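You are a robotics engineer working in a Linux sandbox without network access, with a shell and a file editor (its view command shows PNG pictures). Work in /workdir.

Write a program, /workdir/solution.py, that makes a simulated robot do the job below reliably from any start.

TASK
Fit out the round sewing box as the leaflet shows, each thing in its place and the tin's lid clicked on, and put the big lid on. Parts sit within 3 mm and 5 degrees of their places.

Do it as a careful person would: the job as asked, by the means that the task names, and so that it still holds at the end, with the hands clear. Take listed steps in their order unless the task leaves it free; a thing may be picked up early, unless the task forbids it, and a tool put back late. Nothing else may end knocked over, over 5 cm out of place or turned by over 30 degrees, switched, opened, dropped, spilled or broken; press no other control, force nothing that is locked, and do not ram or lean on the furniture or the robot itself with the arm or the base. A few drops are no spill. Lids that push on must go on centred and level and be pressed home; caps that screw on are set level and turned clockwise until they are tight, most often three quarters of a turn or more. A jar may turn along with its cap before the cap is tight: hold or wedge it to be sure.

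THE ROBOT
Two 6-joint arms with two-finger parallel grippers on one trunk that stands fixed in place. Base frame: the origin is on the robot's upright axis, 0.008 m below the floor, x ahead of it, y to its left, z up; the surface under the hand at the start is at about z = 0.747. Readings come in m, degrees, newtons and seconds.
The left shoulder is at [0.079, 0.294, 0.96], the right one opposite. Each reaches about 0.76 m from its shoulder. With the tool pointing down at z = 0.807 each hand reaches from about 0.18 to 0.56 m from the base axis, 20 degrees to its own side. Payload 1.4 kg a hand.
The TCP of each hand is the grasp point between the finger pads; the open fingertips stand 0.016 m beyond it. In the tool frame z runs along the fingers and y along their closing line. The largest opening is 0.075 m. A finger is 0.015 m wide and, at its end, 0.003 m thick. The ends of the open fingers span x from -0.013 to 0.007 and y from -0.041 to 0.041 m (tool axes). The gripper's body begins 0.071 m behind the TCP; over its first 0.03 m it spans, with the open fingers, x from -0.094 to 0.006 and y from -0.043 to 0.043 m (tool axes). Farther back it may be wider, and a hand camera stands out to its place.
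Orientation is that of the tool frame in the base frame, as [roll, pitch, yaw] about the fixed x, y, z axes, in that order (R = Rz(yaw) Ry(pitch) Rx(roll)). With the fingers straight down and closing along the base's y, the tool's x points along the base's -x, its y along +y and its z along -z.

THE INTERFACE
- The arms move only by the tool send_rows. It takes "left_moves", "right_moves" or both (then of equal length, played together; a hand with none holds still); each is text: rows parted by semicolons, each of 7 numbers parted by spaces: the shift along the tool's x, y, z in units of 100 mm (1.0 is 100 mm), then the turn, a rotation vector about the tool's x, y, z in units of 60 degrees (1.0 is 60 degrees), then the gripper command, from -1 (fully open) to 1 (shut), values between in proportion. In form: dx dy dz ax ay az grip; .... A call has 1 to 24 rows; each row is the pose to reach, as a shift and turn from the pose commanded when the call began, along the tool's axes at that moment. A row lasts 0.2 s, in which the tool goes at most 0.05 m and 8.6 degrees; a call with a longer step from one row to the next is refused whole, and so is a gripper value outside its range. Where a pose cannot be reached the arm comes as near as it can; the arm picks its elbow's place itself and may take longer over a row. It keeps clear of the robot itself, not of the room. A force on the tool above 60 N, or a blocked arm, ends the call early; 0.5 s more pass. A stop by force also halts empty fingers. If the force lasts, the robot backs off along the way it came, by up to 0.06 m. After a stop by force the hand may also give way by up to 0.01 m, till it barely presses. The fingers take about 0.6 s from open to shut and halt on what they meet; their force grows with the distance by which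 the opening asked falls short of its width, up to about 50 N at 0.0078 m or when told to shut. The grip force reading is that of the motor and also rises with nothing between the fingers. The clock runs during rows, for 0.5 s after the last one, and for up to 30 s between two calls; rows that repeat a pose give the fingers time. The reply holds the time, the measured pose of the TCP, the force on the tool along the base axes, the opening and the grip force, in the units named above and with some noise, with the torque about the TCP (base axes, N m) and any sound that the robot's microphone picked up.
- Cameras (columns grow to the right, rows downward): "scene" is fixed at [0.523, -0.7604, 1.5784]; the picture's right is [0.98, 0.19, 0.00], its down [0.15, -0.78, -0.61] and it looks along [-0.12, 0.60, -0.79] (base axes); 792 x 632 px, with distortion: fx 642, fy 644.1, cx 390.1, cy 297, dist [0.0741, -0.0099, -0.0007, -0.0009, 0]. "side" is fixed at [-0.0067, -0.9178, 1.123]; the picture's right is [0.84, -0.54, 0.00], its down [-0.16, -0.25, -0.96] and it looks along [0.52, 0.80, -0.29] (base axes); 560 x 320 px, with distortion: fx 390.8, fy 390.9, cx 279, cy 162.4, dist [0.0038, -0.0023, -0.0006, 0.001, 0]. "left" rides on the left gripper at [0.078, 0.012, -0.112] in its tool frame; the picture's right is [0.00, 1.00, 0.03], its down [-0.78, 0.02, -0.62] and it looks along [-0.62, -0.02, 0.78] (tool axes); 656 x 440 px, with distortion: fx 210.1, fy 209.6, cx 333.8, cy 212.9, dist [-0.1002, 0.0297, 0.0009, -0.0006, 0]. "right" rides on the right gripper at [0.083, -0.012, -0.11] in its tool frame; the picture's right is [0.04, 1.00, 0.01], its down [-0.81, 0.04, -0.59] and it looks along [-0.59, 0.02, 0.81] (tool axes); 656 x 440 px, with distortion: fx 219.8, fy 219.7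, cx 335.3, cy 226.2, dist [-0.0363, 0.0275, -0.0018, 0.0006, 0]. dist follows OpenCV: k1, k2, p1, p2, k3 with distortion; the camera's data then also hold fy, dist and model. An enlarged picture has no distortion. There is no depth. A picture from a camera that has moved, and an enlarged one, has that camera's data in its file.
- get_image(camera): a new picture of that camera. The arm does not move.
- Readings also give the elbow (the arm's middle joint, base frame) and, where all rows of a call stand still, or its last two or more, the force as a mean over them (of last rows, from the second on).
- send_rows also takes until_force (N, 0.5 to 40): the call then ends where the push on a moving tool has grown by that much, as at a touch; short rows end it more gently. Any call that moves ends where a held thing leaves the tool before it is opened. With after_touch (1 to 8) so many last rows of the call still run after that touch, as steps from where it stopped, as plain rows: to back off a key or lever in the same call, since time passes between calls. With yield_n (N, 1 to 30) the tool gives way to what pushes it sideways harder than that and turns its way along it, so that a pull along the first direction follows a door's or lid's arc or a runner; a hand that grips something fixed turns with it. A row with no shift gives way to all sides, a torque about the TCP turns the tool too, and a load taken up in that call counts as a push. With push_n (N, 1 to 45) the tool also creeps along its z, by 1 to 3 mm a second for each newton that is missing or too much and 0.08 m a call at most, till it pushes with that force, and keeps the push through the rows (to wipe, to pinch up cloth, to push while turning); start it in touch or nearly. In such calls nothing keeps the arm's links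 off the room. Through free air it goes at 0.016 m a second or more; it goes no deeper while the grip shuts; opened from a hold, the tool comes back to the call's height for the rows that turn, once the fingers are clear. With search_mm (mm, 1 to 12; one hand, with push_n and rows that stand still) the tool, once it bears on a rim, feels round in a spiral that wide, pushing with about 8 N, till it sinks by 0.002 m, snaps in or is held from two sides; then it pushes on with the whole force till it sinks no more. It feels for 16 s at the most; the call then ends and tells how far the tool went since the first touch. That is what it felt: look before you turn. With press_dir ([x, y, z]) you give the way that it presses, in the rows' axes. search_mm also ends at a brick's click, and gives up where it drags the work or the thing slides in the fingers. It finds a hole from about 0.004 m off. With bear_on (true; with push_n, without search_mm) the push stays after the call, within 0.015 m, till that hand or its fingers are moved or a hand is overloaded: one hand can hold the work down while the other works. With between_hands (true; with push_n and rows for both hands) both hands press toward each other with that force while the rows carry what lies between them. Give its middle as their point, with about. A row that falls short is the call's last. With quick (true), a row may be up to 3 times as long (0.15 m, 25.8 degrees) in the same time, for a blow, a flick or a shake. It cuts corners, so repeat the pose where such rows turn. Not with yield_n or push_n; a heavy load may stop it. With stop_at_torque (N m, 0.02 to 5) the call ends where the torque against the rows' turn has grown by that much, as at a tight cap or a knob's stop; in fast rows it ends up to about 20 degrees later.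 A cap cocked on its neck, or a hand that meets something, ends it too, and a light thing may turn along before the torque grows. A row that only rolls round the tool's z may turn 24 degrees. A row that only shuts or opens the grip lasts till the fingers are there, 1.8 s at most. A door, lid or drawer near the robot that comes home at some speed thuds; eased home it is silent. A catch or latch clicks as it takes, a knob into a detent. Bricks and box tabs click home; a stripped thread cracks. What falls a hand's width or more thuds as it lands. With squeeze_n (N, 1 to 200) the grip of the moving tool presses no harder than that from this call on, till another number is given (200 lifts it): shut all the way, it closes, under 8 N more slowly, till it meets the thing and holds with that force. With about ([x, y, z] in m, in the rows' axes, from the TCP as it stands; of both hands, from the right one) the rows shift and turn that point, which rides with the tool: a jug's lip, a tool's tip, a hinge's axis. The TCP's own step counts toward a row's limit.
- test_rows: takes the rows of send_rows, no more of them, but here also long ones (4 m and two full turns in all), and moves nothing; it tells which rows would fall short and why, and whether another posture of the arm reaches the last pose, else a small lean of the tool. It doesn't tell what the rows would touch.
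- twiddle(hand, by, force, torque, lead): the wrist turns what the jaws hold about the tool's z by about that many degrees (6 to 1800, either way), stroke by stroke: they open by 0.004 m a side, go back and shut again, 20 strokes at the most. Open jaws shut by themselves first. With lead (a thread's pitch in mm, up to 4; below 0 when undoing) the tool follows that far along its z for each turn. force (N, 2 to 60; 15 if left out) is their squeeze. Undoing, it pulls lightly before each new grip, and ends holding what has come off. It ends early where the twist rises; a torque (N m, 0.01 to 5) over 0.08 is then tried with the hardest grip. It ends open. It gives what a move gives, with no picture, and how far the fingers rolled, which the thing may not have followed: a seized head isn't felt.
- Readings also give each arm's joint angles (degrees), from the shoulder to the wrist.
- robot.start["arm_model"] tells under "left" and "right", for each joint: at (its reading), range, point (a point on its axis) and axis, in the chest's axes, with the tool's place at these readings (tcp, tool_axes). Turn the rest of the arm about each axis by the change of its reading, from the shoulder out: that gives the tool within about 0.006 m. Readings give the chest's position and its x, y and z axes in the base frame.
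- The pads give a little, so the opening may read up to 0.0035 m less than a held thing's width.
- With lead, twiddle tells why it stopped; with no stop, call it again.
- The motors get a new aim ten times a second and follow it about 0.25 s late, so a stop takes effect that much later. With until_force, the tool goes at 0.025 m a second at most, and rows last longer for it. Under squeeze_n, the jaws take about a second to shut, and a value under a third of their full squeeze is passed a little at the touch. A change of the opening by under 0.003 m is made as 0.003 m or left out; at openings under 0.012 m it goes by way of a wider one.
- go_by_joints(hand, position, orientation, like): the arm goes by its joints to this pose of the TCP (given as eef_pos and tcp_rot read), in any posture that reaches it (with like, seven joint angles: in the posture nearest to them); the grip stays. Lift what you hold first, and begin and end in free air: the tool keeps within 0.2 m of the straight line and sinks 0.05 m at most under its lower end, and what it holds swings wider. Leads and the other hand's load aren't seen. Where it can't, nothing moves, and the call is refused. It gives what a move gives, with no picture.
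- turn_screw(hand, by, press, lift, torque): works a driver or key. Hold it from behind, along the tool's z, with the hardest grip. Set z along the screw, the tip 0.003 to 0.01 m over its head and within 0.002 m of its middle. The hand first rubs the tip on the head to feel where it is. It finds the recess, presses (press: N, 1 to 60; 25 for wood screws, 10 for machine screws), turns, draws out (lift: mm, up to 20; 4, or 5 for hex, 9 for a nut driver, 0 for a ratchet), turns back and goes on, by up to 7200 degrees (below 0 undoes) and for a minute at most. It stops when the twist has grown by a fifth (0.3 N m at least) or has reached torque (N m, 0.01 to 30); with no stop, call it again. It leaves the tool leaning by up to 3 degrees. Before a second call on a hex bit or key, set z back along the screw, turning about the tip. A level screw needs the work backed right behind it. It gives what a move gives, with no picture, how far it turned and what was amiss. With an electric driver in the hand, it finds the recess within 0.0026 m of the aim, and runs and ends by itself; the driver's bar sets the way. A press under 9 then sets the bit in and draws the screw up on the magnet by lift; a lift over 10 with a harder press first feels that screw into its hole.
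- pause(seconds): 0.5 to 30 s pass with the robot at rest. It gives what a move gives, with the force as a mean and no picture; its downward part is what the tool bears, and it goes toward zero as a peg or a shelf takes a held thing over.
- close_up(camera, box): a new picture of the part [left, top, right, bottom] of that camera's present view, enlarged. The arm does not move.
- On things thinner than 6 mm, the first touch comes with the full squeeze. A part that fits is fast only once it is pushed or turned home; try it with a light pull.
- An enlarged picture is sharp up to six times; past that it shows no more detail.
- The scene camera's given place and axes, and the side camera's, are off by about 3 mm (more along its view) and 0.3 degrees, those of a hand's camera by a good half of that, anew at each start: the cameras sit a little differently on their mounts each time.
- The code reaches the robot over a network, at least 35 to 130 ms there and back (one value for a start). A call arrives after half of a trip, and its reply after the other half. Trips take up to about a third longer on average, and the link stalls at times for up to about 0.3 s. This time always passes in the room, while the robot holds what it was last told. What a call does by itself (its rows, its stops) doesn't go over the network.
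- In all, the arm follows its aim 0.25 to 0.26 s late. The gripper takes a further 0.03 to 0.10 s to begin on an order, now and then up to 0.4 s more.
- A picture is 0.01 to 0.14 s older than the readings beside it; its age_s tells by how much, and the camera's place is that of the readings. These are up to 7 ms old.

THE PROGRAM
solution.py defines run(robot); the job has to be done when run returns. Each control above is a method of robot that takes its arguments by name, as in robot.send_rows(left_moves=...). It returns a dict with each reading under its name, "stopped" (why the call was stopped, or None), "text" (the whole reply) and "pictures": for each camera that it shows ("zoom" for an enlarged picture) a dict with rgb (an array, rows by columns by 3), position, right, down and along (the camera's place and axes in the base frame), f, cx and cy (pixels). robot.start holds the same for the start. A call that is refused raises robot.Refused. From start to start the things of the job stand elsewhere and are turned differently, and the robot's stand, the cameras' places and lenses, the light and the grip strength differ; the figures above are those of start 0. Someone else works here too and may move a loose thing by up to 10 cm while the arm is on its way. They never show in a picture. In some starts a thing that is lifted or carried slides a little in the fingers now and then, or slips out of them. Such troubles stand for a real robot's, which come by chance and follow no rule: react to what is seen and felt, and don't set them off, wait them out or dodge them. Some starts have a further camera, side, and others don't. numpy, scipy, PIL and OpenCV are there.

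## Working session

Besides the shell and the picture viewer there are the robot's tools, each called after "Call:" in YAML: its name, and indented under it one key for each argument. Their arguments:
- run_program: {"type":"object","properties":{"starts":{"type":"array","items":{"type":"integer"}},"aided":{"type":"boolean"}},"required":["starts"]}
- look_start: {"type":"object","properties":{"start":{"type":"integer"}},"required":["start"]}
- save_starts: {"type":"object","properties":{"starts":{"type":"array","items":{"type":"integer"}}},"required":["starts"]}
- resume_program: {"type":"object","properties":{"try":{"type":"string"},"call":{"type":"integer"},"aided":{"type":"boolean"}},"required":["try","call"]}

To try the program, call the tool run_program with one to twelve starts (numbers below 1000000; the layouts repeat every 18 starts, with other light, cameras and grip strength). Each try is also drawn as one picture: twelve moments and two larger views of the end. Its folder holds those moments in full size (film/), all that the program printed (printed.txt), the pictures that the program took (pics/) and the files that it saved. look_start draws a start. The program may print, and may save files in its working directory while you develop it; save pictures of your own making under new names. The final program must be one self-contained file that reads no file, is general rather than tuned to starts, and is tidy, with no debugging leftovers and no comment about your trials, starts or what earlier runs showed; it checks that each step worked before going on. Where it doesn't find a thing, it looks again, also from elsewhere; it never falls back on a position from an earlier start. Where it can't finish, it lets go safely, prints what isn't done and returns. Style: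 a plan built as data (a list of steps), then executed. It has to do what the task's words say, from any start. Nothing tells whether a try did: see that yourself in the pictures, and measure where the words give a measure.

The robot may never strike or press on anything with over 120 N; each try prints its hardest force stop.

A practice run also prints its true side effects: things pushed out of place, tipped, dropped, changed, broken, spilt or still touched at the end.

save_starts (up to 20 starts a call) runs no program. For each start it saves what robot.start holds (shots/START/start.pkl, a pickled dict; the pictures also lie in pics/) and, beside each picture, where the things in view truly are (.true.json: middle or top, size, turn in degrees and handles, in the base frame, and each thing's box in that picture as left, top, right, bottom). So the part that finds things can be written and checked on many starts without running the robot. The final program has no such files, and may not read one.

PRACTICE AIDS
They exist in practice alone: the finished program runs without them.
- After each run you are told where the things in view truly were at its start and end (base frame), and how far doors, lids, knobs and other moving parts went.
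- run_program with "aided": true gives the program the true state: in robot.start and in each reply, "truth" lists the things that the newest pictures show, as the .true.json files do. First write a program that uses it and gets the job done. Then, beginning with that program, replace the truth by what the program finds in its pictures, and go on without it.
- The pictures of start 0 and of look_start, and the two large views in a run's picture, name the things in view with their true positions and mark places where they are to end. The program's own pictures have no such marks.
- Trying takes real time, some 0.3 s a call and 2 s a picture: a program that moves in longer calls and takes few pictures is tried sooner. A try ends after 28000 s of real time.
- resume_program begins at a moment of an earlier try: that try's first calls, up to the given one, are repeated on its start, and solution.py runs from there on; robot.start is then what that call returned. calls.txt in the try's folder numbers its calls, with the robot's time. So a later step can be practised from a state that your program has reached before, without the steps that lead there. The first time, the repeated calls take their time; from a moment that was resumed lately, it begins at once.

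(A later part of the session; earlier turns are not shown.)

```bash
cd /workdir; cat src/a_geom.py src/c_shapes.py src/d_chain.py src/e_things.py
```

```text
import functools
import itertools
from dataclasses import dataclass, field

import cv2
import numpy as np
from scipy.linalg import block_diag
from scipy.ndimage import gaussian_filter1d
from scipy.optimize import linear_sum_assignment
from scipy.spatial import ConvexHull
from scipy.spatial.transform import Rotation

MM = 1e-3
DEG = np.pi / 180
UP = np.array([0.0, 0.0, 1.0])


# ---------------------------------------------------------------- geometry

def turn(vector):
    return Rotation.from_rotvec(vector).as_matrix()


def turn_of(matrix):
    return Rotation.from_matrix(matrix).as_rotvec()


def pose(place=(0, 0, 0), axes=np.eye(3)):
    frame = np.eye(4)
    frame[:3, :3], frame[:3, 3] = axes, place
    return frame


def upright(place, yaw=0.0):
    return pose(place, turn(UP * yaw))


def tipped(lean, radius):
    """The frame of a round thing that has tipped toward x over the edge of its foot."""
    return twisted(np.eye(4), np.array([0, 0, 0, 0, lean, 0]), np.array([radius * np.sign(lean), 0, 0]))


def yaw_of(frame):
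    return np.arctan2(frame[1, 0], frame[0, 0])


def tilt_of(frame):
    return np.arccos(np.clip(frame[2, 2], -1, 1))


def inverse(frame):
    return pose(-frame[:3, :3].T @ frame[:3, 3], frame[:3, :3].T)


def apply(frame, points):
    return np.asarray(points) @ frame[:3, :3].T + frame[:3, 3]


def shifted(frame, shift):
    return pose(shift) @ frame


def twisted(frame, twist, pivot=None):
    """The frame, turned by twist[3:] about the pivot and shifted by twist[:3]."""
    pivot = frame[:3, 3] if pivot is None else pivot
    axes = turn(twist[3:])
    return pose(pivot - axes @ pivot + twist[:3], axes) @ frame


def twist_between(start, end):
    return np.r_[end[:3, 3] - start[:3, 3], turn_of(end[:3, :3] @ start[:3, :3].T)]


def norm(vectors):
    return np.linalg.norm(vectors, axis=-1)


def unit(vectors):
    return vectors / np.maximum(norm(vectors), 1e-12)[..., None]


def wrap(angle, period=2 * np.pi):
    return (angle + period / 2) % period - period / 2


def heading(angle):
    return np.stack([np.cos(angle), np.sin(angle), np.zeros_like(angle)], -1)


class Tube:
    """An upright ring or, without a bore, a cylinder; given in millimetres."""

    def __init__(self, radius, foot, top, bore=0.0, at=(0, 0)):
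        self.radius, self.foot, self.top, self.bore = (v * MM for v in (radius, foot, top, bore))
        self.at = np.array(at) * MM

    def distance(self, points):
        out = norm(points[..., :2] - self.at)
        across = np.maximum(out - self.radius, self.bore - out if self.bore else -1)
        along = np.maximum(points[..., 2] - self.top, self.foot - points[..., 2])
        return np.where((across > 0) & (along > 0), np.hypot(across, along), np.maximum(across, along))

    def hides(self, points, eye, margin):
        ray = eye - points
        ends = np.array([self.foot - margin, self.top + margin]) - points[:, 2:]
        ends = np.sort(ends / np.where(ray[:, 2:] == 0, 1e-9, ray[:, 2:]), 1).clip(0, 1)
        start, way = points[:, :2] - self.at, ray[:, :2]
        nearest = np.clip(-(start * way).sum(1) / ((way * way).sum(1) + 1e-12), *ends.T)
        out = norm(start[:, None] + np.c_[nearest, ends][..., None] * way[:, None])
        return (ends[:, 1] > ends[:, 0]) & (out[:, 0] < self.radius + margin) & (out.max(1) > self.bore - margin)


class Hull:
    """The convex body round some corners; given in millimetres."""

    def __init__(self, corners):
        planes = ConvexHull(np.array(list(corners), float) * MM).equations
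        self.planes = np.unique(planes.round(7), axis=0)

    def distance(self, points):
        return (points @ self.planes[:, :3].T + self.planes[:, 3]).max(-1)

    def hides(self, points, eye, margin):
        gap = points @ self.planes[:, :3].T + self.planes[:, 3] - margin
        rate = (eye - points) @ self.planes[:, :3].T
        cross = -gap / np.where(rate == 0, 1e-12, rate)
        return np.where(rate < 0, cross, 0).max(1).clip(0) < np.where(rate >= 0, cross, 1).min(1).clip(None, 1)


def block(xs, ys, zs):
    return Hull(itertools.product(xs, ys, zs))


# ---------------------------------------------------------------- the kit (millimetres)
# The box's frame has its origin under its middle, x toward the pegs and y to the left.

FLOOR, RIM = 6, 52
PEGS = [71 * heading(angle * DEG)[:2] for angle in (72, 45, 18, -18, -45, -72)]
STUBS = [79 * heading(angle * DEG)[:2] for angle in (104, 166)]
CUSHION_RING = 54 * heading(135 * DEG)[:2]
TIN_RING = 60 * heading(225 * DEG)[:2]
BOARD = np.array([[-135, -430], [185, 430]]) * MM
BOARD_THICKNESS = 12 * MM


def box_shape():
    solids = [Tube(109.5, 0, RIM, 106), Tube(109.5, 0, FLOOR)]
    edges = [circle(109.5, RIM, 100, lighter=-1), circle(106, RIM, 100, lighter=1), circle(109.5, 0, 50),
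             flanks((109.5, 0), (109.5, RIM), 5), circle(106, FLOOR, 70, lighter=-1)]
    for at, inner in ((CUSHION_RING, 21.8), (TIN_RING, 24.8)):
        solids.append(Tube(inner + 3.8, FLOOR, 11.9, inner, at))
        edges += [circle(inner + 3.8, FLOOR, 36, at, 1, 1), circle(inner + 3.8, 12.7, 36, at, 1, -1),
                  circle(inner, FLOOR, 36, at, -1, -1), circle(inner, 11.8, 36, at, -1, 1)]
    for at, radius, top in [(at, 2.75, 25) for at in PEGS] + [(at, 5.2, 17) for at in STUBS]:
        solids.append(Tube(radius, FLOOR, top, 0, at))
        edges += [flanks((radius, FLOOR), (radius, top), 4, at), circle(radius, FLOOR, 8, at, 1, 1),
                  circle(radius, top, 8, at, -1, 1)]
    for quarter, side in itertools.product(range(4), (1, -1)):
        axes = turn(UP * quarter * np.pi / 2) * [1, side, 1]
        solids.append(Hull(axes @ corner for corner in itertools.product((98, 106), (2.3, 7.45), (FLOOR, 40))))
        edges += [line(axes @ (98, y, FLOOR), axes @ (98, y, 38), 4) for y in (2.3, 7.45)]
        edges.append(line(axes @ (98, 7.45, 42), axes @ (105, 7.45, 42), 2))
    return Shape(110 * MM, RIM * MM, solids, edges)


def divider_shape(notch_foot, notch_top):
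    web = (0, notch_foot) if notch_foot else (notch_top, 36)
    solids = [block(xs, (-2, 2), (0, 36)) for xs in ((-105, -2.4), (2.4, 105))] + [block((-3, 3), (-2, 2), web)]
    edges, patches = [], []
    for end, side in itertools.product((1, -1), repeat=2):
        edges += [line((6 * end, 2 * side, 36), (104 * end, 2 * side, 36), 16),
                  line((6 * end, 2 * side, 0), (102 * end, 2 * side, 0), 12),
                  line((105 * end, 2 * side, 3), (105 * end, 2 * side, 35), 8),
                  line((2.4 * end, 2 * side, notch_foot + 3), (2.4 * end, 2 * side, notch_top - 3), 3),
                  line((105 * end, 0, 36), (105 * end, 1.2 * side, 36), 3),
                  line((105 * end, 0, 0), (105 * end, 1.2 * side, 0), 3)]
        patches += [line((8 * end, y * side, z), (100 * end, y * side, z), 5) for y, z in ((2, 27), (2, 17), (0.5, 36))]
    return Shape(105 * MM, 36 * MM, solids, edges, patches)


BOX = box_shape()
COVERED_BOX = Shape(BOX.radius, BOX.height, BOX.solids, [circle(109.5, 0, 100), flanks((109.5, 0), (109.5, RIM), 10)])
CREAM_DIVIDER = divider_shape(18, 36)
TEAL_DIVIDER = divider_shape(0, 18)
REEL = Shape(13 * MM, 36 * MM, [Tube(13, 0, 3), Tube(13, 33, 36), Tube(12.2, 0, 36)],
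             [circle(13, 36, 48), circle(3.5, 36, 16, lighter=1), circle(13, 33.2, 20),
              circle(13, 0, 48), circle(3.5, 0, 16, lighter=1), flanks((12.2, 4), (12.2, 32), 10)],
             [circle(8.5, 36, 16), circle(8.5, 0, 16), circle(12.2, 24, 12)])
THIMBLE = Shape(9 * MM, 22 * MM, [Tube(9, 0, 2), Tube(7.6, 0, 18), Tube(6.7, 0, 20), Tube(5.8, 0, 21.6)],
                [*map(from_above, (circle(9.2, 2.2, 30, lighter=-1), circle(8.55, 2.7, 20, lighter=1))),
                 circle(9, 0, 20), circle(7.6, 0, 24, lighter=1), flanks((8.5, 3), (7.8, 17.5), 8),
                 flanks((7.8, 17.5), (5.95, 21.6), 2), circle(5.95, 21.6, 30)],
                [circle(3, 21.6, 12), facing(8.4, 4, 17, 6), circle(5, 0, 4)])
CUSHION = Shape(21 * MM, 36 * MM, [Tube(21, 0, 19.7), Tube(18.5, 0, 25), Tube(15.5, 0, 30), Tube(10, 0, 34.5)],
                [circle(21, 0, 40), flanks((21, 0), (21, 19.7), 6), circle(21.1, 19.7, 48), circle(20.05, 20, 48),
                 dome(20.3, 22, 36.2, 50)],
                [circle(16, 30, 14), circle(6, 35, 6)])
TIN = Shape(24 * MM, 28 * MM, [Tube(24, 0, 19.7), Tube(22.25, 0, 27.8, 21.4), Tube(22, 0, 21.5)],
            [circle(24, 0, 48, lighter=1), flanks((24, 0), (24, 19.7), 8), circle(24, 19.7, 30),
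             circle(22.25, 27.8, 48), circle(21.4, 21.6, 40, lighter=-1)],
            [circle(24, 6, 20), circle(24, 15, 20)])
TIN_LID = Shape(24.5 * MM, 11.2 * MM, [Tube(24.45, 0, 10, 22.6), Tube(23.5, 8, 11.15)],
                [circle(24.45, 0, 48), flanks((24.45, 0), (24.45, 10), 3), circle(24.45, 10, 48),
                 circle(23.5, 11.15, 60), circle(22.6, 0, 48), circle(22.6, 8, 60)],
                [circle(15, 11.15, 12), circle(15, 8, 12), circle(24.45, 5, 24)])
BIG_LID = Shape(114 * MM, 40 * MM, [Tube(113.5, 0, 15), Tube(112, 0, 17), Tube(9, 0, 24), Tube(12.8, 23.7, 38.2)],
                [circle(113.5, 0, 80), circle(112.2, 17, 100), circle(106.9, 17, 60, lighter=-1),
                 circle(105.5, 17, 60, lighter=1), flanks((13, 24), (13, 35), 5),
                 circle(12.8, 38.2, 20, lighter=-1, half=-1), circle(13, 23.7, 20, half=1)],
                [circle(97, 17, 24), circle(35, 17, 12)])
STANDS = Shape(0.43, 12 * MM, [block((x - 11, x + 11), (y + 2.5 * side, y + 12 * side), (0, 12))
                               for x in (-45, 95) for y in (345, 390) for side in (1, -1)])

# The leaflet's frame has its origin in the middle of its lower edge, z up the sheet and y to the left.
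LEAFLET_LEAN = turn([0, 30 * DEG, 0])
LEAFLET_REELS = np.array([(0, -138.4, 220), (0, -149.6, 230.4), (0, -164.8, 235.2),
                          (0, 160, 149.6), (0, 148.4, 140), (0, 143.2, 127.6)]) * MM


def printed_circle(radius, y, z):
    out = heading(np.arange(32) * np.pi / 16)[:, ::-1]
    rows = samples(out * radius + [0, y, z], np.cross([1, 0, 0], out), out)
    return lambda eye: rows


LEAFLET = Shape(210 * MM, 301 * MM, [block((0, 3), (-210, 210), (0, 301))],
                [line((0, -210, z), (0, 210, z), 24) for z in (0, 301)]
                + [line((0, y, 0), (0, y, 301), 18) for y in (-210.5, 210.5)]
                + [printed_circle(*disc) for disc in
                   ((34.4, -152, 46), (39, -50.8, 50.4), (30.8, 152, 217.6), (30.8, 50.8, 217.6))])


# ---------------------------------------------------------------- the robot (millimetres)

TRUNK = Shape(1.6, 1.6, [block((-100, 172), (-435, 435), (795, 852))])
CAMERA_CASE = np.array(list(itertools.product((-11, 0, 11), (-11, 0, 11), (-22, -2)))) * MM

# A finger's sections from its tip up: z, from x, to x, thickness.
FINGER = [(16.5, -4, 5, 2.5), (12, -9, 7, 3), (-1, -18, 7, 5.2), (-11, -25, 7, 6.7),
          (-30, -46, 7, 14.5), (-42, -70, 7, 22), (-47, -94, 8, 27), (-60, -94, 8, 27)]


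def gripper_shape(width):
    solids = [block((-94, 8), (-45, 45), (-100, -58))]
    for side, part in itertools.product((1, -1), (FINGER[:4], FINGER[3:6], FINGER[5:])):
        solids.append(Hull((x, side * (width / MM / 2 + y), z) for z, back, front, thickness in part
                           for x in (back, front) for y in (0, thickness)))
    return Shape(0.15, 0.0, solids)


def camera_shape(mount):
    """A hand's camera and its boom, in the tool's frame."""
    case = apply(mount, CAMERA_CASE) / MM
    x, y, z = case.mean(0)
    return Shape(0.18, 0.0, [Hull(case), block((-20, x), (y - 8, y + 8), (z - 6, z + 4))])


@functools.cache
def gripper_points(width):
    """Points all over the gripper."""
    points = list(itertools.product((-94, -70, -45, -20, 8), (-45, -20, 0, 20, 45), (-58, -100)))
    heights = np.array([16.5, 14, 12, 9, 6, 2, -2, -6, -11, -17, -23, -30, -36, -42, -47])
    for z, back, front, thickness in zip(*(np.interp(-heights, -np.array(FINGER)[:, 0], c) for c in zip(*FINGER))):
        across = width / MM / 2 + np.array([0, thickness / 2, thickness])
        points += itertools.product(np.linspace(back, front, 7), np.r_[across, -across], [z])
    return np.array(points, float) * MM


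def finger_edges(width):
    lines = [((7, 2.8, 13), (7, 5.2, -1), 10, (0, 1, 0)), ((7, 6.3, -10), (7, 14.3, -30), 10, (0, 1, 0)),
             ((-8.9, 0, 10), (-30.1, 0, -20), 16, (0, -1, 0)), ((5, 0.4, 16.6), (5, 1.6, 16.6), 3, (0, 0, 1))]
    apart = np.array([0, width / MM / 2, 0])
    return Shape(0.12, 0.0, [block((-94, 8), (-45, 45), (-100, -58))],
                 [line((start + apart) * mirror, (end + apart) * mirror, count, mirror * lighter)
                  for start, end, count, lighter in lines for mirror in np.array([[1, 1, 1], [1, -1, 1]])])


# ---------------------------------------------------------------- the arms' kinematics and errors

JOINTS = [0, 1, 3, 4, 5, 6]


class Chain:
    """One arm's joints, as robot.start describes them: a swivel, three pitch joints, a wrist's yaw and its roll."""

    SQUARE = np.radians([0, 0, 90, 0, 90, 0])

    def __init__(self, start, side):
        model = start["arm_model"][side]
        chest = pose(start["chest position"], np.array(start["chest axes"]).T)
        self.rest = np.radians(model["at"])[JOINTS]
        self.limits = np.radians(model["range"])[JOINTS].T
        self.points = apply(chest, np.array(model["point"])[JOINTS])
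        self.axes = unit(np.array(model["axis"])[JOINTS] @ chest[:3, :3].T)
        self.tool = chest @ pose(model["tcp"], turn(turn_of(np.array(model["tool_axes"]).T)))
        self.base = self.points[0]
        self.square, rates, points = self.forward(self.SQUARE)
        self.senses = np.sign(rates[3:].sum(0))
        self.wrist = np.r_[points[4, :2], points[5, 2]]
        self.links = np.diff([*points[:4], self.wrist], axis=0) @ [1, 0, 1j]

    def forward(self, angles):
        """The tool's frame, its rates for each joint, and a point on each joint's axis."""
        frame, points, axes = np.eye(4), np.empty((6, 3)), np.empty((6, 3))
        for k, turned in enumerate(turn(self.axes * (angles - self.rest)[:, None])):
            points[k], axes[k] = apply(frame, self.points[k]), frame[:3, :3] @ self.axes[k]
            frame = frame @ pose(self.points[k] - turned @ self.points[k], turned)
        frame = frame @ self.tool
        return frame, np.vstack([np.cross(axes, frame[:3, 3] - points).T, axes.T]), points

    def solve(self, frames):
        """The joint angles for the frames, elbow up, and the slack that they leave: the least of the degrees
        to a joint's limit and the millimetres to a stretched arm."""
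        motions = frames @ inverse(self.square)
        wrists = motions[..., :3, :3] @ self.wrist + motions[..., :3, 3] - self.base
        swivel = np.arctan2(wrists[..., 1], wrists[..., 0])
        turns = turn(np.multiply.outer(-swivel, UP)) @ motions[..., :3, :3]
        pitch, yaw, roll = Rotation.from_matrix(turns).as_euler("YZX").T
        shoulder, upper, fore, last = self.links
        span = norm(wrists[..., :2]) + 1j * wrists[..., 2] - shoulder - last * np.exp(-1j * pitch)
        bend = np.arccos(np.clip((abs(span) ** 2 - abs(upper) ** 2 - abs(fore) ** 2) / abs(2 * upper * fore), -1, 1))
        elbow = bend - np.angle(upper / fore)
        lift = np.angle((upper + fore * np.exp(-1j * elbow)) / span)
        angles = self.SQUARE + self.senses * np.stack([swivel, lift, elbow, pitch - lift - elbow, yaw, roll], -1)
        to_limit = np.minimum(angles - self.limits[0], self.limits[1] - angles).min(-1) / DEG
        return angles, np.minimum(to_limit, (abs(upper) + abs(fore) - abs(span)) / MM) - 2

    def drawn_in(self, frame):
        """The frame, or the next one toward the arm's base if it is too far."""
        inward = unit((self.base - frame[:3, 3]) * [1, 1, 0])
        frames = np.array([shifted(frame, inward * back) for back in np.arange(0, 0.12, 0.004)])
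        return frames[np.argmax(self.solve(frames)[1] > 0)]


class PoseError:
    """How far a hand truly lies from its reading: a Gaussian process over the arm's posture."""

    SMOOTH = np.diag(leeway(1.5, 1.5, 0.3, 0.3)) ** 2
    PLAY = np.diag(leeway(0.4, 0.4, 0.1, 0.15)) ** 2
    SPAN = np.radians([40, 22, 22, 35, 30, 80])
    MASSES = np.array([0.5, 1.0, 0.5, 0.45, 0.4, 0.6])

    def __init__(self, chain):
        self.chain, self.sightings, self.weights = chain, [], None

    def effects(self, angles):
        """What offsets of the joints, their sag and offsets of the base and tool do to the hand."""
        frame, rates, points = self.chain.forward(angles)
        masses = np.vstack([points[1:], apply(frame, [-0.044, 0, -0.09])])
        loads = np.array([9.8 * self.MASSES[k:] @ np.cross(UP, masses[k:] - points[k]) @ rates[3:, k]
                          for k in range(6)])
        of_base = np.eye(6)
        of_base[:3, 3:] = np.cross(np.eye(3), frame[:3, 3] - self.chain.base).T
        return np.hstack([rates * np.radians([0.7, 0.7, 0.7, 2, 2, 3]),
                          rates[:, 3:] * np.radians([0, 0, 0, 1.5, 1.5, 1.5])[:, None],
                          rates * loads * np.radians([0, 0.05, 0.1, 0.4, 1.3, 0.5]),
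                          of_base @ leeway(7, 5, 0.4, 0.4),
                          np.vstack([frame[:3, :3] * 2 * MM, np.zeros((3, 3))])])

    def likeness(self, angles, effects):
        known = np.array([sighting[0] for sighting in self.sightings])
        apart = norm((angles - known) / self.SPAN)
        return (effects @ np.vstack([sighting[1] for sighting in self.sightings]).T
                + np.kron(np.exp(-0.5 * apart ** 2), np.diag(self.SMOOTH))
                + np.kron(np.exp(-1.5 * apart), np.diag(self.PLAY)))

    def learn(self, angles, error, doubt):
        others = [old for old in self.sightings if norm((old[0] - angles) / self.SPAN) > 0.12]
        self.sightings = others[-70:] + [(angles, self.effects(angles), error, doubt)]
        gram = np.vstack([self.likeness(*sighting[:2]) for sighting in self.sightings])
        for k, sighting in enumerate(self.sightings):
            gram[6 * k:6 * k + 6, 6 * k:6 * k + 6] += sighting[3]
        self.weights = np.linalg.inv(gram)

    def predict(self, angles):
        """The error as a twist, and its covariance."""
        effects = self.effects(angles)
        doubt = effects @ effects.T + np.diag(self.SMOOTH + self.PLAY)
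        if not self.sightings:
            return np.zeros(6), doubt
        likeness = self.likeness(angles, effects)
        gain = likeness @ self.weights
        return gain @ np.concatenate([sighting[2] for sighting in self.sightings]), doubt - gain @ likeness.T + np.diag(self.PLAY)


# ---------------------------------------------------------------- the things of the job

@dataclass(eq=False)
class Kind:
    """How a sort of thing is handled; lengths in millimetres."""
    shape: Shape
    width: float  # between the pads
    tips: tuple  # heights of the fingertips over its foot, the better first
    gate: float  # the height over its seat at which it begins to go in
    leans: tuple  # the degrees by which it may lie tipped after a fall
    squeeze: float = 25
    offsets: tuple = (0,)  # how far ahead of its middle it may be held, the better first
    round: bool = True

    @property
    def large(self):
        return self.shape.radius > 0.05


DIVIDER = (4, (16, 22), 46, (90, 72, -72, 35, -35), 45, (-30, -50, 30, -70), False)
KINDS = {
    "cream divider": Kind(CREAM_DIVIDER, *DIVIDER),
    "teal divider": Kind(TEAL_DIVIDER, *DIVIDER),
    "reel": Kind(REEL, 26, (18, 23, 27), 20, (90, 60, 30), 25, (0, 4)),
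    "thimble": Kind(THIMBLE, 16.5, (7, 11, 13), 13, (93, 180, 60, 30, 125), 18, (0, 4)),
    "pincushion": Kind(CUSHION, 42, (10, 12), 7, (90, 25, 55, 130, 180)),
    "tin": Kind(TIN, 48, (10, 12), 7, (90, 20, 45, 180)),
    "tin lid": Kind(TIN_LID, 49, (2.5,), 8, (20, 40, 60, 85, 180)),
    "big lid": Kind(BIG_LID, 26, (22,), 12, (12,), 45),
}
REEL_HUES = {"red reel": 0, "orange reel": 33, "yellow reel": 54,
             "green reel": 112, "blue reel": -148, "purple reel": -84}
COLOURS = {
    "big lid": Colour((-190, -125), (0.03, 0.3)),
    "teal divider": Colour((160, 192), (0.4, 1.0)),
    "cream divider": Colour((30, 80), (0.05, 0.3)),
    "tin": Colour((-30, 70), (0.0, 0.45)),
    "pincushion": Colour((-35, 3), (0.3, 0.8)),
    "tin lid": Colour((42, 58), (0.65, 2.2)),
    **dict.fromkeys(("red reel", "orange reel", "yellow reel"), Colour((-14, 66), (0.45, 2.0))),
    "green reel": Colour((95, 150), (0.22, 2.0)),
    "blue reel": Colour((-168, -132), (0.3, 2.0)),
    "purple reel": Colour((-104, -68), (0.24, 2.0)),
    "thimble": Colour((-180, 180), (0.0, 0.16)),
}


@dataclass(eq=False)
class Thing(Body):
    """A part of the kit; its frame is None while it isn't known where it is."""
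    name: str
    kind: Kind
    colour: Colour
    tint: np.ndarray = None
    fitted: bool = False
    clicked: bool = False
    last_seen: np.ndarray = None
    ruled_out: list = field(default_factory=list)

    @property
    def fallen(self):
        return tilt_of(self.frame) > 20 * DEG

    @property
    def stayed(self):
        """Whether it was missed once, and then found in the same place."""
        return self.last_seen is not None and norm(self.middle - self.last_seen) < 6 * MM

    def leeway(self, shift, height, lean=0.0, spin=1.5):
        if self.fallen:
            return leeway(shift, height, 2, 3)
        return leeway(shift, height, lean, 0 if self.kind.round else spin)

    def edgewise_in(self, tool):
        """Whether the fingers of that tool close on its top and foot."""
        return abs(tool[:3, 1] @ self.frame[:3, 2]) > 0.7

    def width(self, tool=None):
        return self.shape.height if tool is not None and self.edgewise_in(tool) else self.kind.width * MM

    def flipped(self, frame):
        return frame @ pose(UP * self.shape.height, turn([0, np.pi, 0]))

    def frames_alike(self):
        """Its frame and, for a reel, the one that stands it on its other end."""
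        return [self.frame] + [self.flipped(self.frame)] * (self.shape is REEL)

    def rests(self, lean, level):
        """The frames in which it can lie at that level, tipped by so many degrees."""
        if self.kind.round:
            tip, yaws = turn([0, lean * DEG, 0]), range(0, 360, 15) if lean % 180 else (0,)
        else:
            tip, yaws = turn([lean * DEG, 0, 0]), range(-90, 90, 4)
        height = level - Body(self.shape, pose(axes=tip)).lowest
        return [pose(UP * height, turn(UP * yaw * DEG) @ tip) for yaw in yaws]

    def lose(self, looked=False):
        """Forget where it is; if that place was looked at closely, it is suspect from now on."""
        self.ruled_out += [self.middle] * looked
        self.last_seen = self.middle if self.last_seen is None else self.last_seen
        self.frame, self.fitted = None, False


def new_thing(name):
    kind = KINDS["reel" if name in REEL_HUES else name]
    return Thing(kind.shape, None, name, kind, COLOURS[name])


def by_hue(tints, names):
    """Which of the named reels these tints belong to, and the worst mismatch in degrees."""
    hues = np.degrees(np.arctan2(*np.transpose(tints)[::-1]))
    apart = np.abs(wrap(hues[:, None] - [REEL_HUES[name] for name in names], 360))
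    rows, columns = linear_sum_assignment(apart ** 2)
    return [names[column] for column in columns], apart[rows, columns].max()


def belief(view, thing, found, others):
    """How well a fit bears out, by its edges and its colour, that this is the thing: 0 to 1."""
    body = Body(thing.shape, found.frame)
    tints = tints_of(view, body, others)
    colour = thing.colour.likeness(tints).mean() if len(tints) else 0.0
    return found.all_round * (0.4 + 0.6 * min(1, 1.3 * colour)) * min(1, 0.5 + found.seen / len(body.outline(view.eye)))
```

```bash
cd /workdir; cat src/f_hand.py src/h_plan.py
```

```text
# ---------------------------------------------------------------- cameras and hands

WIDEST = 0.075
PINCH = np.array([-3, 0, 9]) * MM
ROW_UNITS = np.repeat([0.1, 60 * DEG], 3)


class Setback(Exception):
    """Something went wrong that another attempt may mend."""


class Impasse(Exception):
    """The job can't go on."""


def tool_axes(yaw, tilt):
    """Fingers down, leaning by the tilt toward the heading yaw; the camera is behind them."""
    return turn(UP * yaw) @ turn([0, -tilt, 0]) @ np.diag([-1.0, 1, -1])


def round_about(body, margin):
    """Points that enclose a body, for framing a picture of it."""
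    points = apply(body.frame, body.shape.skin[::3])
    return (points[:, None] + margin * np.r_[np.eye(3), -np.eye(3)]).reshape(-1, 3)


class Camera:
    def __init__(self, robot, name):
        self.robot, self.name = robot, name
        self.model = View(robot.start["pictures"][name])
        self.given, self.correction = self.model.frame, np.eye(4)
        self.cast = colour_cast(self.model)

    def shoot(self, points=None):
        """A picture, enlarged to the part that shows the points if there are any."""
        self.model.frame = self.correction @ self.given
        size = self.model.size
        if points is not None:
            pixels = self.model.project(points).clip(0, size)
            half = size / 2 * max(1 / 6, (np.ptp(pixels, axis=0) / size).max())
            if half[0] < 0.45 * size[0]:
                middle = np.clip((pixels.min(0) + pixels.max(0)) / 2, half, size - half)
                reply = self.robot.close_up(camera=self.name, box=[int(v) for v in (*middle - half, *middle + half)])
                return View(reply["pictures"]["zoom"], self.correction, self.cast)
        return View(self.robot.get_image(camera=self.name)["pictures"][self.name], self.correction, self.cast)


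class Hand:
    """One arm. Its frame is where the tool truly is; its reading and command are in the robot's own terms."""

    def __init__(self, robot, side):
        self.robot, self.side = robot, side
        self.chain = Chain(robot.start, side)
        self.error = PoseError(self.chain)
        self.camera = Camera(robot, side)
        self.fingers, self.opening, self.clicks = np.eye(4), WIDEST, 0
        self.load = self.hold = self.post = None
        self.take_in(robot.start)
        self.command, self.trim = self.reading, np.zeros(6)
        self.mount = inverse(self.reading) @ self.camera.given
        self.boom = camera_shape(self.mount)

    def take_in(self, reply):
        place, turned, angles, self.width, self.force = (
            reply[f"{self.side}_{name}"] for name in ("eef_pos", "tcp_rot", "joint angles", "gripper_width", "ft_force"))
        self.reading = pose(place, Rotation.from_euler("xyz", turned, degrees=True).as_matrix())
        self.angles = np.radians(angles)[JOINTS]
        self.frame = twisted(self.reading, self.error.predict(self.angles)[0])
        self.clicks += any(sound in reply["text"].partition("heard:")[2] for sound in ("snap", "click"))
        if self.load:
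            self.load.frame = self.frame @ self.hold

    def learn(self, frame, doubt):
        self.error.learn(self.angles, twist_between(self.reading, frame), doubt)
        self.frame = twisted(self.reading, self.error.predict(self.angles)[0])
        if self.load:
            self.load.frame = self.frame @ self.hold

    def doubt(self):
        """How far the hand may be from its frame, as twists."""
        return 1.5 * np.linalg.cholesky(self.error.predict(self.angles)[1]).T

    def shoot(self, points=None):
        self.camera.given = self.reading @ self.mount
        self.camera.correction = self.frame @ inverse(self.reading @ self.fingers)
        return self.camera.shoot(points)

    def bodies(self):
        """The gripper, its camera and the arm's links, as they stand in a camera's way."""
        _, rates, (_, shoulder, elbow, wrist, motor, _) = self.chain.forward(self.angles)
        crook = elbow + 0.23 * np.cross(wrist - elbow, rates[3:, 2])
        motor = motor + 0.025 * unit(motor - wrist)
        joints = [shoulder, elbow, crook, wrist, motor, apply(self.frame, [-0.044, 0, -0.13])]
        bodies = [Body(gripper_shape(self.width), self.frame), Body(self.boom, self.frame @ inverse(self.fingers))]
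        for start, end in zip(joints, joints[1:]):
            length, along = norm(end - start) + 0.07, unit(end - start)
            frame = pose(start - 0.035 * along, turn(unit(np.cross(UP, along)) * np.arccos(along[2])))
            bodies.append(Body(Shape(0.044, length, [Tube(44, 0, length / MM)]), frame))
        return bodies

    def points(self, opening):
        """Points all over the gripper and its camera, and the extra room that each is to keep."""
        points = np.vstack([gripper_points(opening), apply(self.mount, CAMERA_CASE)])
        return points, 0.05 * np.maximum(norm(points) - 0.02, 0)

    def holds(self, thing):
        """Whether the fingers stand as far apart as the thing is wide."""
        width = thing.width(self.frame)
        return -min(5 * MM, 0.9 * width) < self.width - width < 3 * MM

    def check_load(self):
        if self.load and not self.holds(self.load):
            thing, self.load = self.load, None
            thing.lose()
            raise Setback(f"the {thing.name} slipped out of the fingers")

    def play(self, commands, **options):
        """Send the commands as rows; the reason why they were stopped, if they were."""
        grip = 1 - 2 * self.opening / WIDEST
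        for first in range(0, len(commands), 24):
            part = commands[first:first + 24]
            rows = [[*twist_between(np.eye(4), inverse(self.command) @ frame) / ROW_UNITS, grip] for frame in part]
            text = "; ".join(" ".join(f"{value:.5f}" for value in row) for row in rows)
            reply = self.robot.send_rows(**{f"{self.side}_moves": text}, **options)
            self.take_in(reply)
            self.command = part[-1]
            if reply["stopped"] or "out of reach" in reply["text"]:
                self.command, self.trim = self.reading, np.zeros(6)
                return reply["stopped"] or "out of reach"
        return None

    def follow(self, commands):
        rows = []
        for start, end in zip([self.command] + commands, commands + commands[-1:]):
            way = twist_between(start, end)
            count = int(max(norm(way[:3]) / 0.048, norm(way[3:]) / (8.3 * DEG))) + 1
            rows += [twisted(start, way * (k + 1) / count) for k in range(count)]
        reason = self.play(rows)
        if reason and self.load:
            self.play([self.command] * 4)
        self.check_load()
        if reason:
            raise Setback(f"the {self.side} arm stopped: {reason}")

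    def slack(self, frame):
        return self.chain.solve(self.reading_at(frame))[1]

    def reading_at(self, frame):
        """What the arm will read when the tool truly is at the frame."""
        reading = frame
        for _ in range(2):
            reading = twisted(frame, -self.error.predict(self.chain.solve(reading)[0])[0])
        return reading

    def glide(self, frame, pace=0.02):
        """Go straight to the frame, by at most that many metres a row."""
        way = twist_between(self.command, twisted(self.reading_at(frame), self.trim))
        count = max(norm(way[:3]) / pace, norm(way[3:]) / (6 * DEG))
        self.follow([twisted(self.command, way * part) for part in eased(count)])

    def steer(self, frame, gain=0.5, level=False):
        """Aim off, from now on, by a part of what the tool misses the frame by."""
        miss = twist_between(self.frame, frame) * [1, 1, not level, 1, 1, 1]
        limit = np.diag(leeway(5, 10, 2, 2))
        self.trim = np.clip(self.trim + gain * miss, -limit, limit)

    def settle(self, frame, within, points=(PINCH,)):
        """Glide to the frame and mend the aim till those points of the tool are over their places."""
        for _ in range(4):
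            self.glide(frame)
            miss = norm((apply(self.frame, points) - apply(frame, points)) * [1, 1, 0.4]).max()
            if miss < within:
                return
            self.steer(frame)
        if miss > within + 4 * MM:
            raise Setback(f"the {self.side} hand doesn't come to its aim")

    def travel(self, frame):
        """Swing round the arm's base to the frame, never lower than the lower end."""
        ends = [self.command, self.reading_at(frame)]
        places = np.array([end[:3, 3] - self.chain.base for end in ends])
        bearings = np.arctan2(places[:, 1], places[:, 0])
        yaws = bearings + wrap(np.array([np.arctan2(-end[0, 1], end[1, 1]) for end in ends]) - bearings)
        polar = np.c_[bearings, norm(places[:, :2]), places[:, 2], yaws]
        change = polar[1] - polar[0]
        lean = turn_of(turn(-UP * change[3]) @ ends[1][:3, :3] @ ends[0][:3, :3].T)
        length = norm(change[:3] * [polar[:, 1].max(), 1, 1])
        commands = []
        for part in eased(max(length / 0.04, np.hypot(change[3], norm(lean)) / (7.5 * DEG))):
            bearing, reach, z, _ = polar[0] + part * change
            commands.append(pose(self.chain.base + reach * heading(bearing) + UP * z,
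                                 turn(UP * part * change[3]) @ turn(part * lean) @ ends[0][:3, :3]))
        self.post, self.trim = None, np.zeros(6)
        self.follow([self.chain.drawn_in(command) for command in commands])
        lag = twist_between(self.command, self.reading)
        if norm(lag[:3]) > 8 * MM or norm(lag[3:]) > 3 * DEG:
            goal, self.command = self.command, self.reading
            self.follow([goal])

    def open(self, opening):
        self.opening = min(opening, WIDEST)
        self.play([self.command] * 3)

    def shut(self, squeeze):
        self.opening = 0.0
        self.play([self.command] * 6, squeeze_n=squeeze)

    def park(self):
        """Swing out to the side, where the arm hides nothing and leaves the other one room."""
        if self.post != "parked":
            bearing = 85 * DEG * np.sign(self.chain.base[1])
            self.travel(pose(self.chain.base + 0.32 * heading(bearing) + UP * 0.04, tool_axes(bearing, 0)))
            self.post = "parked"

    def look_on(self, point):
        """Stand off to the side, with the point in the camera's sight."""
        outward = np.sign(self.chain.base[1])
        for bearing in outward * np.arange(0, 90, 5) * DEG:
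            place = (self.chain.base + 0.33 * heading(bearing)) * [1, 1, 0] + UP * (point[2] + 0.19)
            way = (point - place)[:2]
            if norm(way) > 0.32:
                break
        yaw = bearing + np.clip(np.arctan2(way[1], way[0]) + outward * 20 * DEG - bearing, -80 * DEG, 80 * DEG)
        self.travel(pose(place, tool_axes(yaw, 40 * DEG)))
        self.post = "looking on"


def eased(count):
    """Parts of a way, starting and ending gently, in steps of at most 1 / count."""
    speeds = [1.0]
    while sum(speeds) < count * max(speeds):
        length = len(speeds) + 1
        speeds = [min(k + 1, length - k, 3) for k in range(length)]
    return np.cumsum(speeds) / sum(speeds)


# ---------------------------------------------------------------- choosing how to take hold

TILTS = (0, 8, 14, 20, 24, 27, 30, 34, 38, 42, 46, 50)
WIDE_TILTS = (-30, -24, -16, -8, 0, 14, 27, 38, 44, 50)
SPINS = np.array([upright((0, 0, 0), yaw * DEG) for yaw in range(0, 360, 10)])
PICK_GAP, RELEASE_GAP = 5.5 * MM, 2.5 * MM
CRAMPED, HOPELESS = 14.0, 40.0
MEETING = np.array([0.44, 0, 0.13])


@dataclass
class Move:
    """Taking a thing somewhere. The grasp is the tool's frame in the thing's. The thing is let go at the
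    release and comes to lie at the rest, both in the frame of the base."""
    cost: float
    hand: Hand = None
    grasp: np.ndarray = None
    base: Body = None
    release: np.ndarray = None
    rest: np.ndarray = None
    gate: float = 0

    @property
    def target(self):
        return self.base.frame @ self.release


def opening_for(thing, gap, tool=None):
    return max(thing.width(tool) + 2 * gap, 14 * MM)


def grasp_at(tilt, tip, offset=0):
    """The tool's frame over a thing's foot, with the lowest corner of the fingers that high."""
    axes = tool_axes(0, tilt * DEG)
    lowest = ((np.array([[5, 0, 16.5], [-4, 0, 16.5]]) * MM - PINCH) @ axes[2]).min()
    return pose([offset * MM, 0, tip * MM - lowest], axes) @ pose(-PINCH)


def strain(slack):
    return 4 * (np.maximum(20 - slack, 0) / 20) ** 3 + 99 * (slack < 0)


def best_stance(bench, hand, thing, frame, grasp, opening, bound=HOPELESS, spins=None):
    """The cost of having the grasp on the thing at that frame, and the spin of the frame that makes it least.
    What counts is the arm's reach, the room round the gripper and the camera's sight of the thing."""
    if spins is None:
        spins = SPINS if thing.kind.round else SPINS[::len(SPINS) // 2]
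    tools = frame @ spins @ grasp
    way = unit((frame[:3, 3] - hand.chain.base) * [1, 1, 0])
    aside = np.arccos(np.clip(np.cross(tools[:, :3, 1], UP) @ way, -1, 1))
    slack = np.minimum(hand.chain.solve(tools)[1], hand.chain.solve(shifted(tools, UP * CARRY))[1])
    costs = 0.15 * aside ** 2 + 99 * (aside > 125 * DEG)
    keep = costs + strain(slack + 12) < bound
    best = bound, None
    if not keep.any():
        return best
    spins, tools, costs = spins[keep], tools[keep], costs[keep]
    points, extra = hand.points(opening)
    points = points @ tools[:, :3, :3].transpose(0, 2, 1) + tools[:, None, :3, 3]
    near = [body for body in bench.obstacles(thing) if norm(body.middle - frame[:3, 3]) < body.extent + 0.2]
    if bench.other(hand).load and frame is thing.frame:
        near += bench.other(hand).bodies()[:2]
    room = np.min([body.distance(points, 0.02) for body in near], 0)
    over_ground = points[..., 2] - min(frame[2, 3], bench.level) + 4 * MM - extra
    room = (np.minimum(room, over_ground) - extra).min(1) / MM
    costs += (np.maximum(6 - room, 0) / 4) ** 2 + 3 * np.maximum(0.5 - room, 0) + 0.3 * np.exp(-np.maximum(room, 0) / 8)
    marks = apply(frame, np.outer([0.4, 0.7, 1, 1.3], UP * thing.shape.height))
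    for k in np.argsort(costs):
        if costs[k] >= best[0]:
            break
        cost = costs[k] + strain(hand.slack(tools[k])) + strain(hand.slack(shifted(tools[k], UP * CARRY)) + 3)
        if cost < best[0]:
            cost += 1.5 * np.any([body.hides(marks, (tools[k] @ hand.mount)[:3, 3], 0) for body in near], 0).mean()
        if cost < best[0]:
            best = cost, spins[k]
    return best


def best_move(bench, thing, start, base, place, bound=HOPELESS):
    """The cheapest way for one of the hands to take the upright thing from the start to the place on the base."""
    kind, best = thing.kind, Move(bound)
    options = [(((tilt - 14) / 30) ** 2 + 0.3 * kind.tips.index(tip) ** 2 + 0.3 * kind.offsets.index(offset),
                tilt, tip, offset) for tilt, tip, offset in itertools.product(TILTS, kind.tips, kind.offsets)]
    for (cost, *option), hand in itertools.product(sorted(options), [hand for hand in bench.hands if not hand.load]):
        if cost >= best.cost:
            break
        grasp = grasp_at(*option)
        picking, first = best_stance(bench, hand, thing, start, grasp, opening_for(thing, PICK_GAP), best.cost - cost)
        if first is None:
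            continue
        cost += picking
        placing, last = best_stance(bench, hand, thing, base.frame @ place, grasp, opening_for(thing, RELEASE_GAP),
                                    best.cost - cost)
        if last is not None:
            release = place @ last @ inverse(first)
            best = Move(cost + placing, hand, first @ grasp, base, release, release)
    return best


def free_spots(bench, thing, hands, count):
    """Frames on the board at which the thing can be set down, those with room and in easy reach of the hands first."""
    grid = np.mgrid[BOARD[0, 0]:BOARD[1, 0]:0.015, BOARD[0, 1]:BOARD[1, 1]:0.015, 0:1].reshape(3, -1).T
    places = apply(bench.board.frame, grid)
    along = [0] if thing.kind.round else np.linspace(-1, 1, 15) * thing.shape.radius
    girth = thing.shape.radius if thing.kind.round else 0
    feet = places[:, None] + np.outer(along, bench.board.frame[:3, 0]) + UP * 5 * MM
    room = np.min([body.distance(feet) for body in bench.obstacles(thing)], (0, 2)) - girth
    good = (room > 6 * MM) & bench.on_board(feet[:, 0], girth + 0.01) & bench.on_board(feet[:, -1], girth + 0.01)
    stretch = np.max([abs(norm((places - hand.chain.base)[:, :2]) - 0.39) for hand in hands], 0)
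    costs = np.maximum(stretch, 0.035 * len(hands)) - 3.5 * np.minimum(room, 0.035) - 0.5 * np.minimum(room, 0.09)
    chosen = []
    for place in grid[good][np.argsort(costs[good])]:
        if len(chosen) < count and all(norm(place - other) > 0.04 + 0.01 * len(chosen) for other in chosen):
            chosen.append(place)
    return [pose(place) for place in chosen]


def lower_face(thing, side):
    """The frame, in a divider's, of the face that it lies on with that side (1 or -1) up."""
    return pose([0, -side * thing.width() / 2, thing.shape.height / 2], turn([-side * np.pi / 2, 0, 0]))


def best_release(bench, hand, thing, grasp, spots, bound=HOPELESS):
    """The cheapest way to set down a thing that is held by the grasp: upright or leaning so little that it
    rocks onto its foot, or else on its side."""
    def leaning(lean):
        if abs(lean) < 45:
            return tipped(lean * DEG, thing.shape.radius) @ squared
        body = Body(thing.shape, tipped(lean * DEG, 0) @ squared)
        return shifted(body.frame, -np.r_[body.middle[:2], body.lowest])

    if thing.edgewise_in(thing.frame @ grasp):
        squared = inverse(lower_face(thing, -np.sign(grasp[1, 2])))
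    else:
        squared = upright((0, 0, 0), np.arctan2(grasp[0, 1], grasp[1, 1]))
    slant = np.arctan2(*-(squared @ grasp)[2, [0, 2]]) / DEG
    best = Move(bound)
    for rest, rock in [(0, 0)] if thing.kind.large else itertools.product((0, 90, -90), (0, 8, -8, 14, -14, 20, -20)):
        cost = abs(rest) / 9 + (rock / 12) ** 2
        for spot in spots if -35 < wrap(slant - rest - rock, 360) < 58 else ():
            frame, opening = bench.board.frame @ spot, opening_for(thing, RELEASE_GAP)
            placing, spin = best_stance(bench, hand, thing, frame, leaning(rest + rock) @ grasp, opening, best.cost - cost)
            if rest and spin is not None:
                from_its_top = grasp_at(-24 if rest > 0 else 44, 4)
                placing += best_stance(bench, hand, thing, frame, from_its_top, opening, spins=spin[None])[0]
            if spin is not None and cost + placing < best.cost:
                best = Move(cost + placing, hand, grasp, bench.board,
                            spot @ spin @ leaning(rest + rock), spot @ spin @ leaning(rest))
    return best


def righting_move(bench, thing):
    """The cheapest way to take up a fallen thing and stand it on a free spot, or at least lay it there."""
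    best, best_frame = Move(HOPELESS), thing.frame
    spots = {hand: free_spots(bench, thing, [hand], 5) for hand in bench.hands}
    for frame, hand, tilt in itertools.product(thing.frames_alike(), bench.hands, WIDE_TILTS):
        held, axis = apply(frame, UP * (thing.kind.tips[0] + 4) * MM), frame[:3, 2]
        under = upright([*held[:2], thing.lowest], np.arctan2(axis[1], axis[0]))
        over = grasp_at(tilt, max((held[2] - thing.lowest) / MM - 7, 2))
        for spin in SPINS[::3] if axis[2] < -0.95 else SPINS[::len(SPINS) // 2]:
            picking, found = best_stance(bench, hand, thing, under, over, opening_for(thing, PICK_GAP),
                                         min(best.cost, CRAMPED), spin[None])
            if found is not None:
                grasp = inverse(frame) @ under @ spin @ over
                move = best_release(bench, hand, thing, grasp, spots[hand], best.cost - picking)
                if move.hand:
                    move.cost += picking
                    best, best_frame = move, frame
    thing.frame = best_frame
    return best


def offering_move(bench, thing):
    """The cheapest way to take a fallen divider by its long edges and hold it out, top up, to the other hand."""
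    side, best = np.sign(thing.frame[2, 1]), Move(CRAMPED)
    face, meeting = lower_face(thing, side), MEETING + UP * bench.level
    tip = np.clip((bench.ground(thing) - thing.lowest) / MM, -3, 0) - 2
    for hand, tilt, offset in itertools.product(bench.hands, TILTS[:8], (-14, 14, -35, 35, -60)):
        cost, grasp = (tilt / 20) ** 2 + (offset / 40) ** 2, grasp_at(tilt, tip, offset)
        picking, spin = best_stance(bench, hand, thing, thing.frame @ face, grasp, thing.shape.height + 2 * PICK_GAP,
                                    best.cost - cost)
        if spin is not None:
            way = meeting - hand.chain.base
            offer = upright(meeting, np.arctan2(way[1], way[0]) + side * np.pi / 2) @ pose(axes=turn([side * 25 * DEG, 0, 0]))
            best = Move(cost + picking, hand, face @ spin @ grasp, bench.board, inverse(bench.board.frame) @ offer)
    return best


def relay_move(bench, thing, base, seat):
    """The move to the seat or, where neither hand can do that well, to a spot where the other one takes over."""
    best = best_move(bench, thing, thing.frame, base, seat)
    best.gate, total = thing.kind.gate, best.cost - 2.5
    for spot in free_spots(bench, thing, bench.hands, 4) if total > 0 else ():
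        onward = best_move(bench, thing, bench.board.frame @ spot, base, seat, total)
        first = best_move(bench, thing, thing.frame, bench.board, spot, total - onward.cost)
        if first.hand:
            best, total = first, first.cost + onward.cost
    return best


def next_move(bench, thing, base, seat):
    if thing.fallen and thing.kind.round:
        move = righting_move(bench, thing)
    elif tilt_of(thing.frame) > 45 * DEG:
        move = offering_move(bench, thing)
    else:
        move = relay_move(bench, thing, base, seat)
    if move.hand is None and thing.last_seen is not None and len(thing.ruled_out) < 2:
        thing.lose(looked=True)
        raise Setback(f"what looks like the {thing.name} can't be taken")
    if move.hand is None:
        raise Impasse(f"neither hand can take the {thing.name} to its place")
    return move
```

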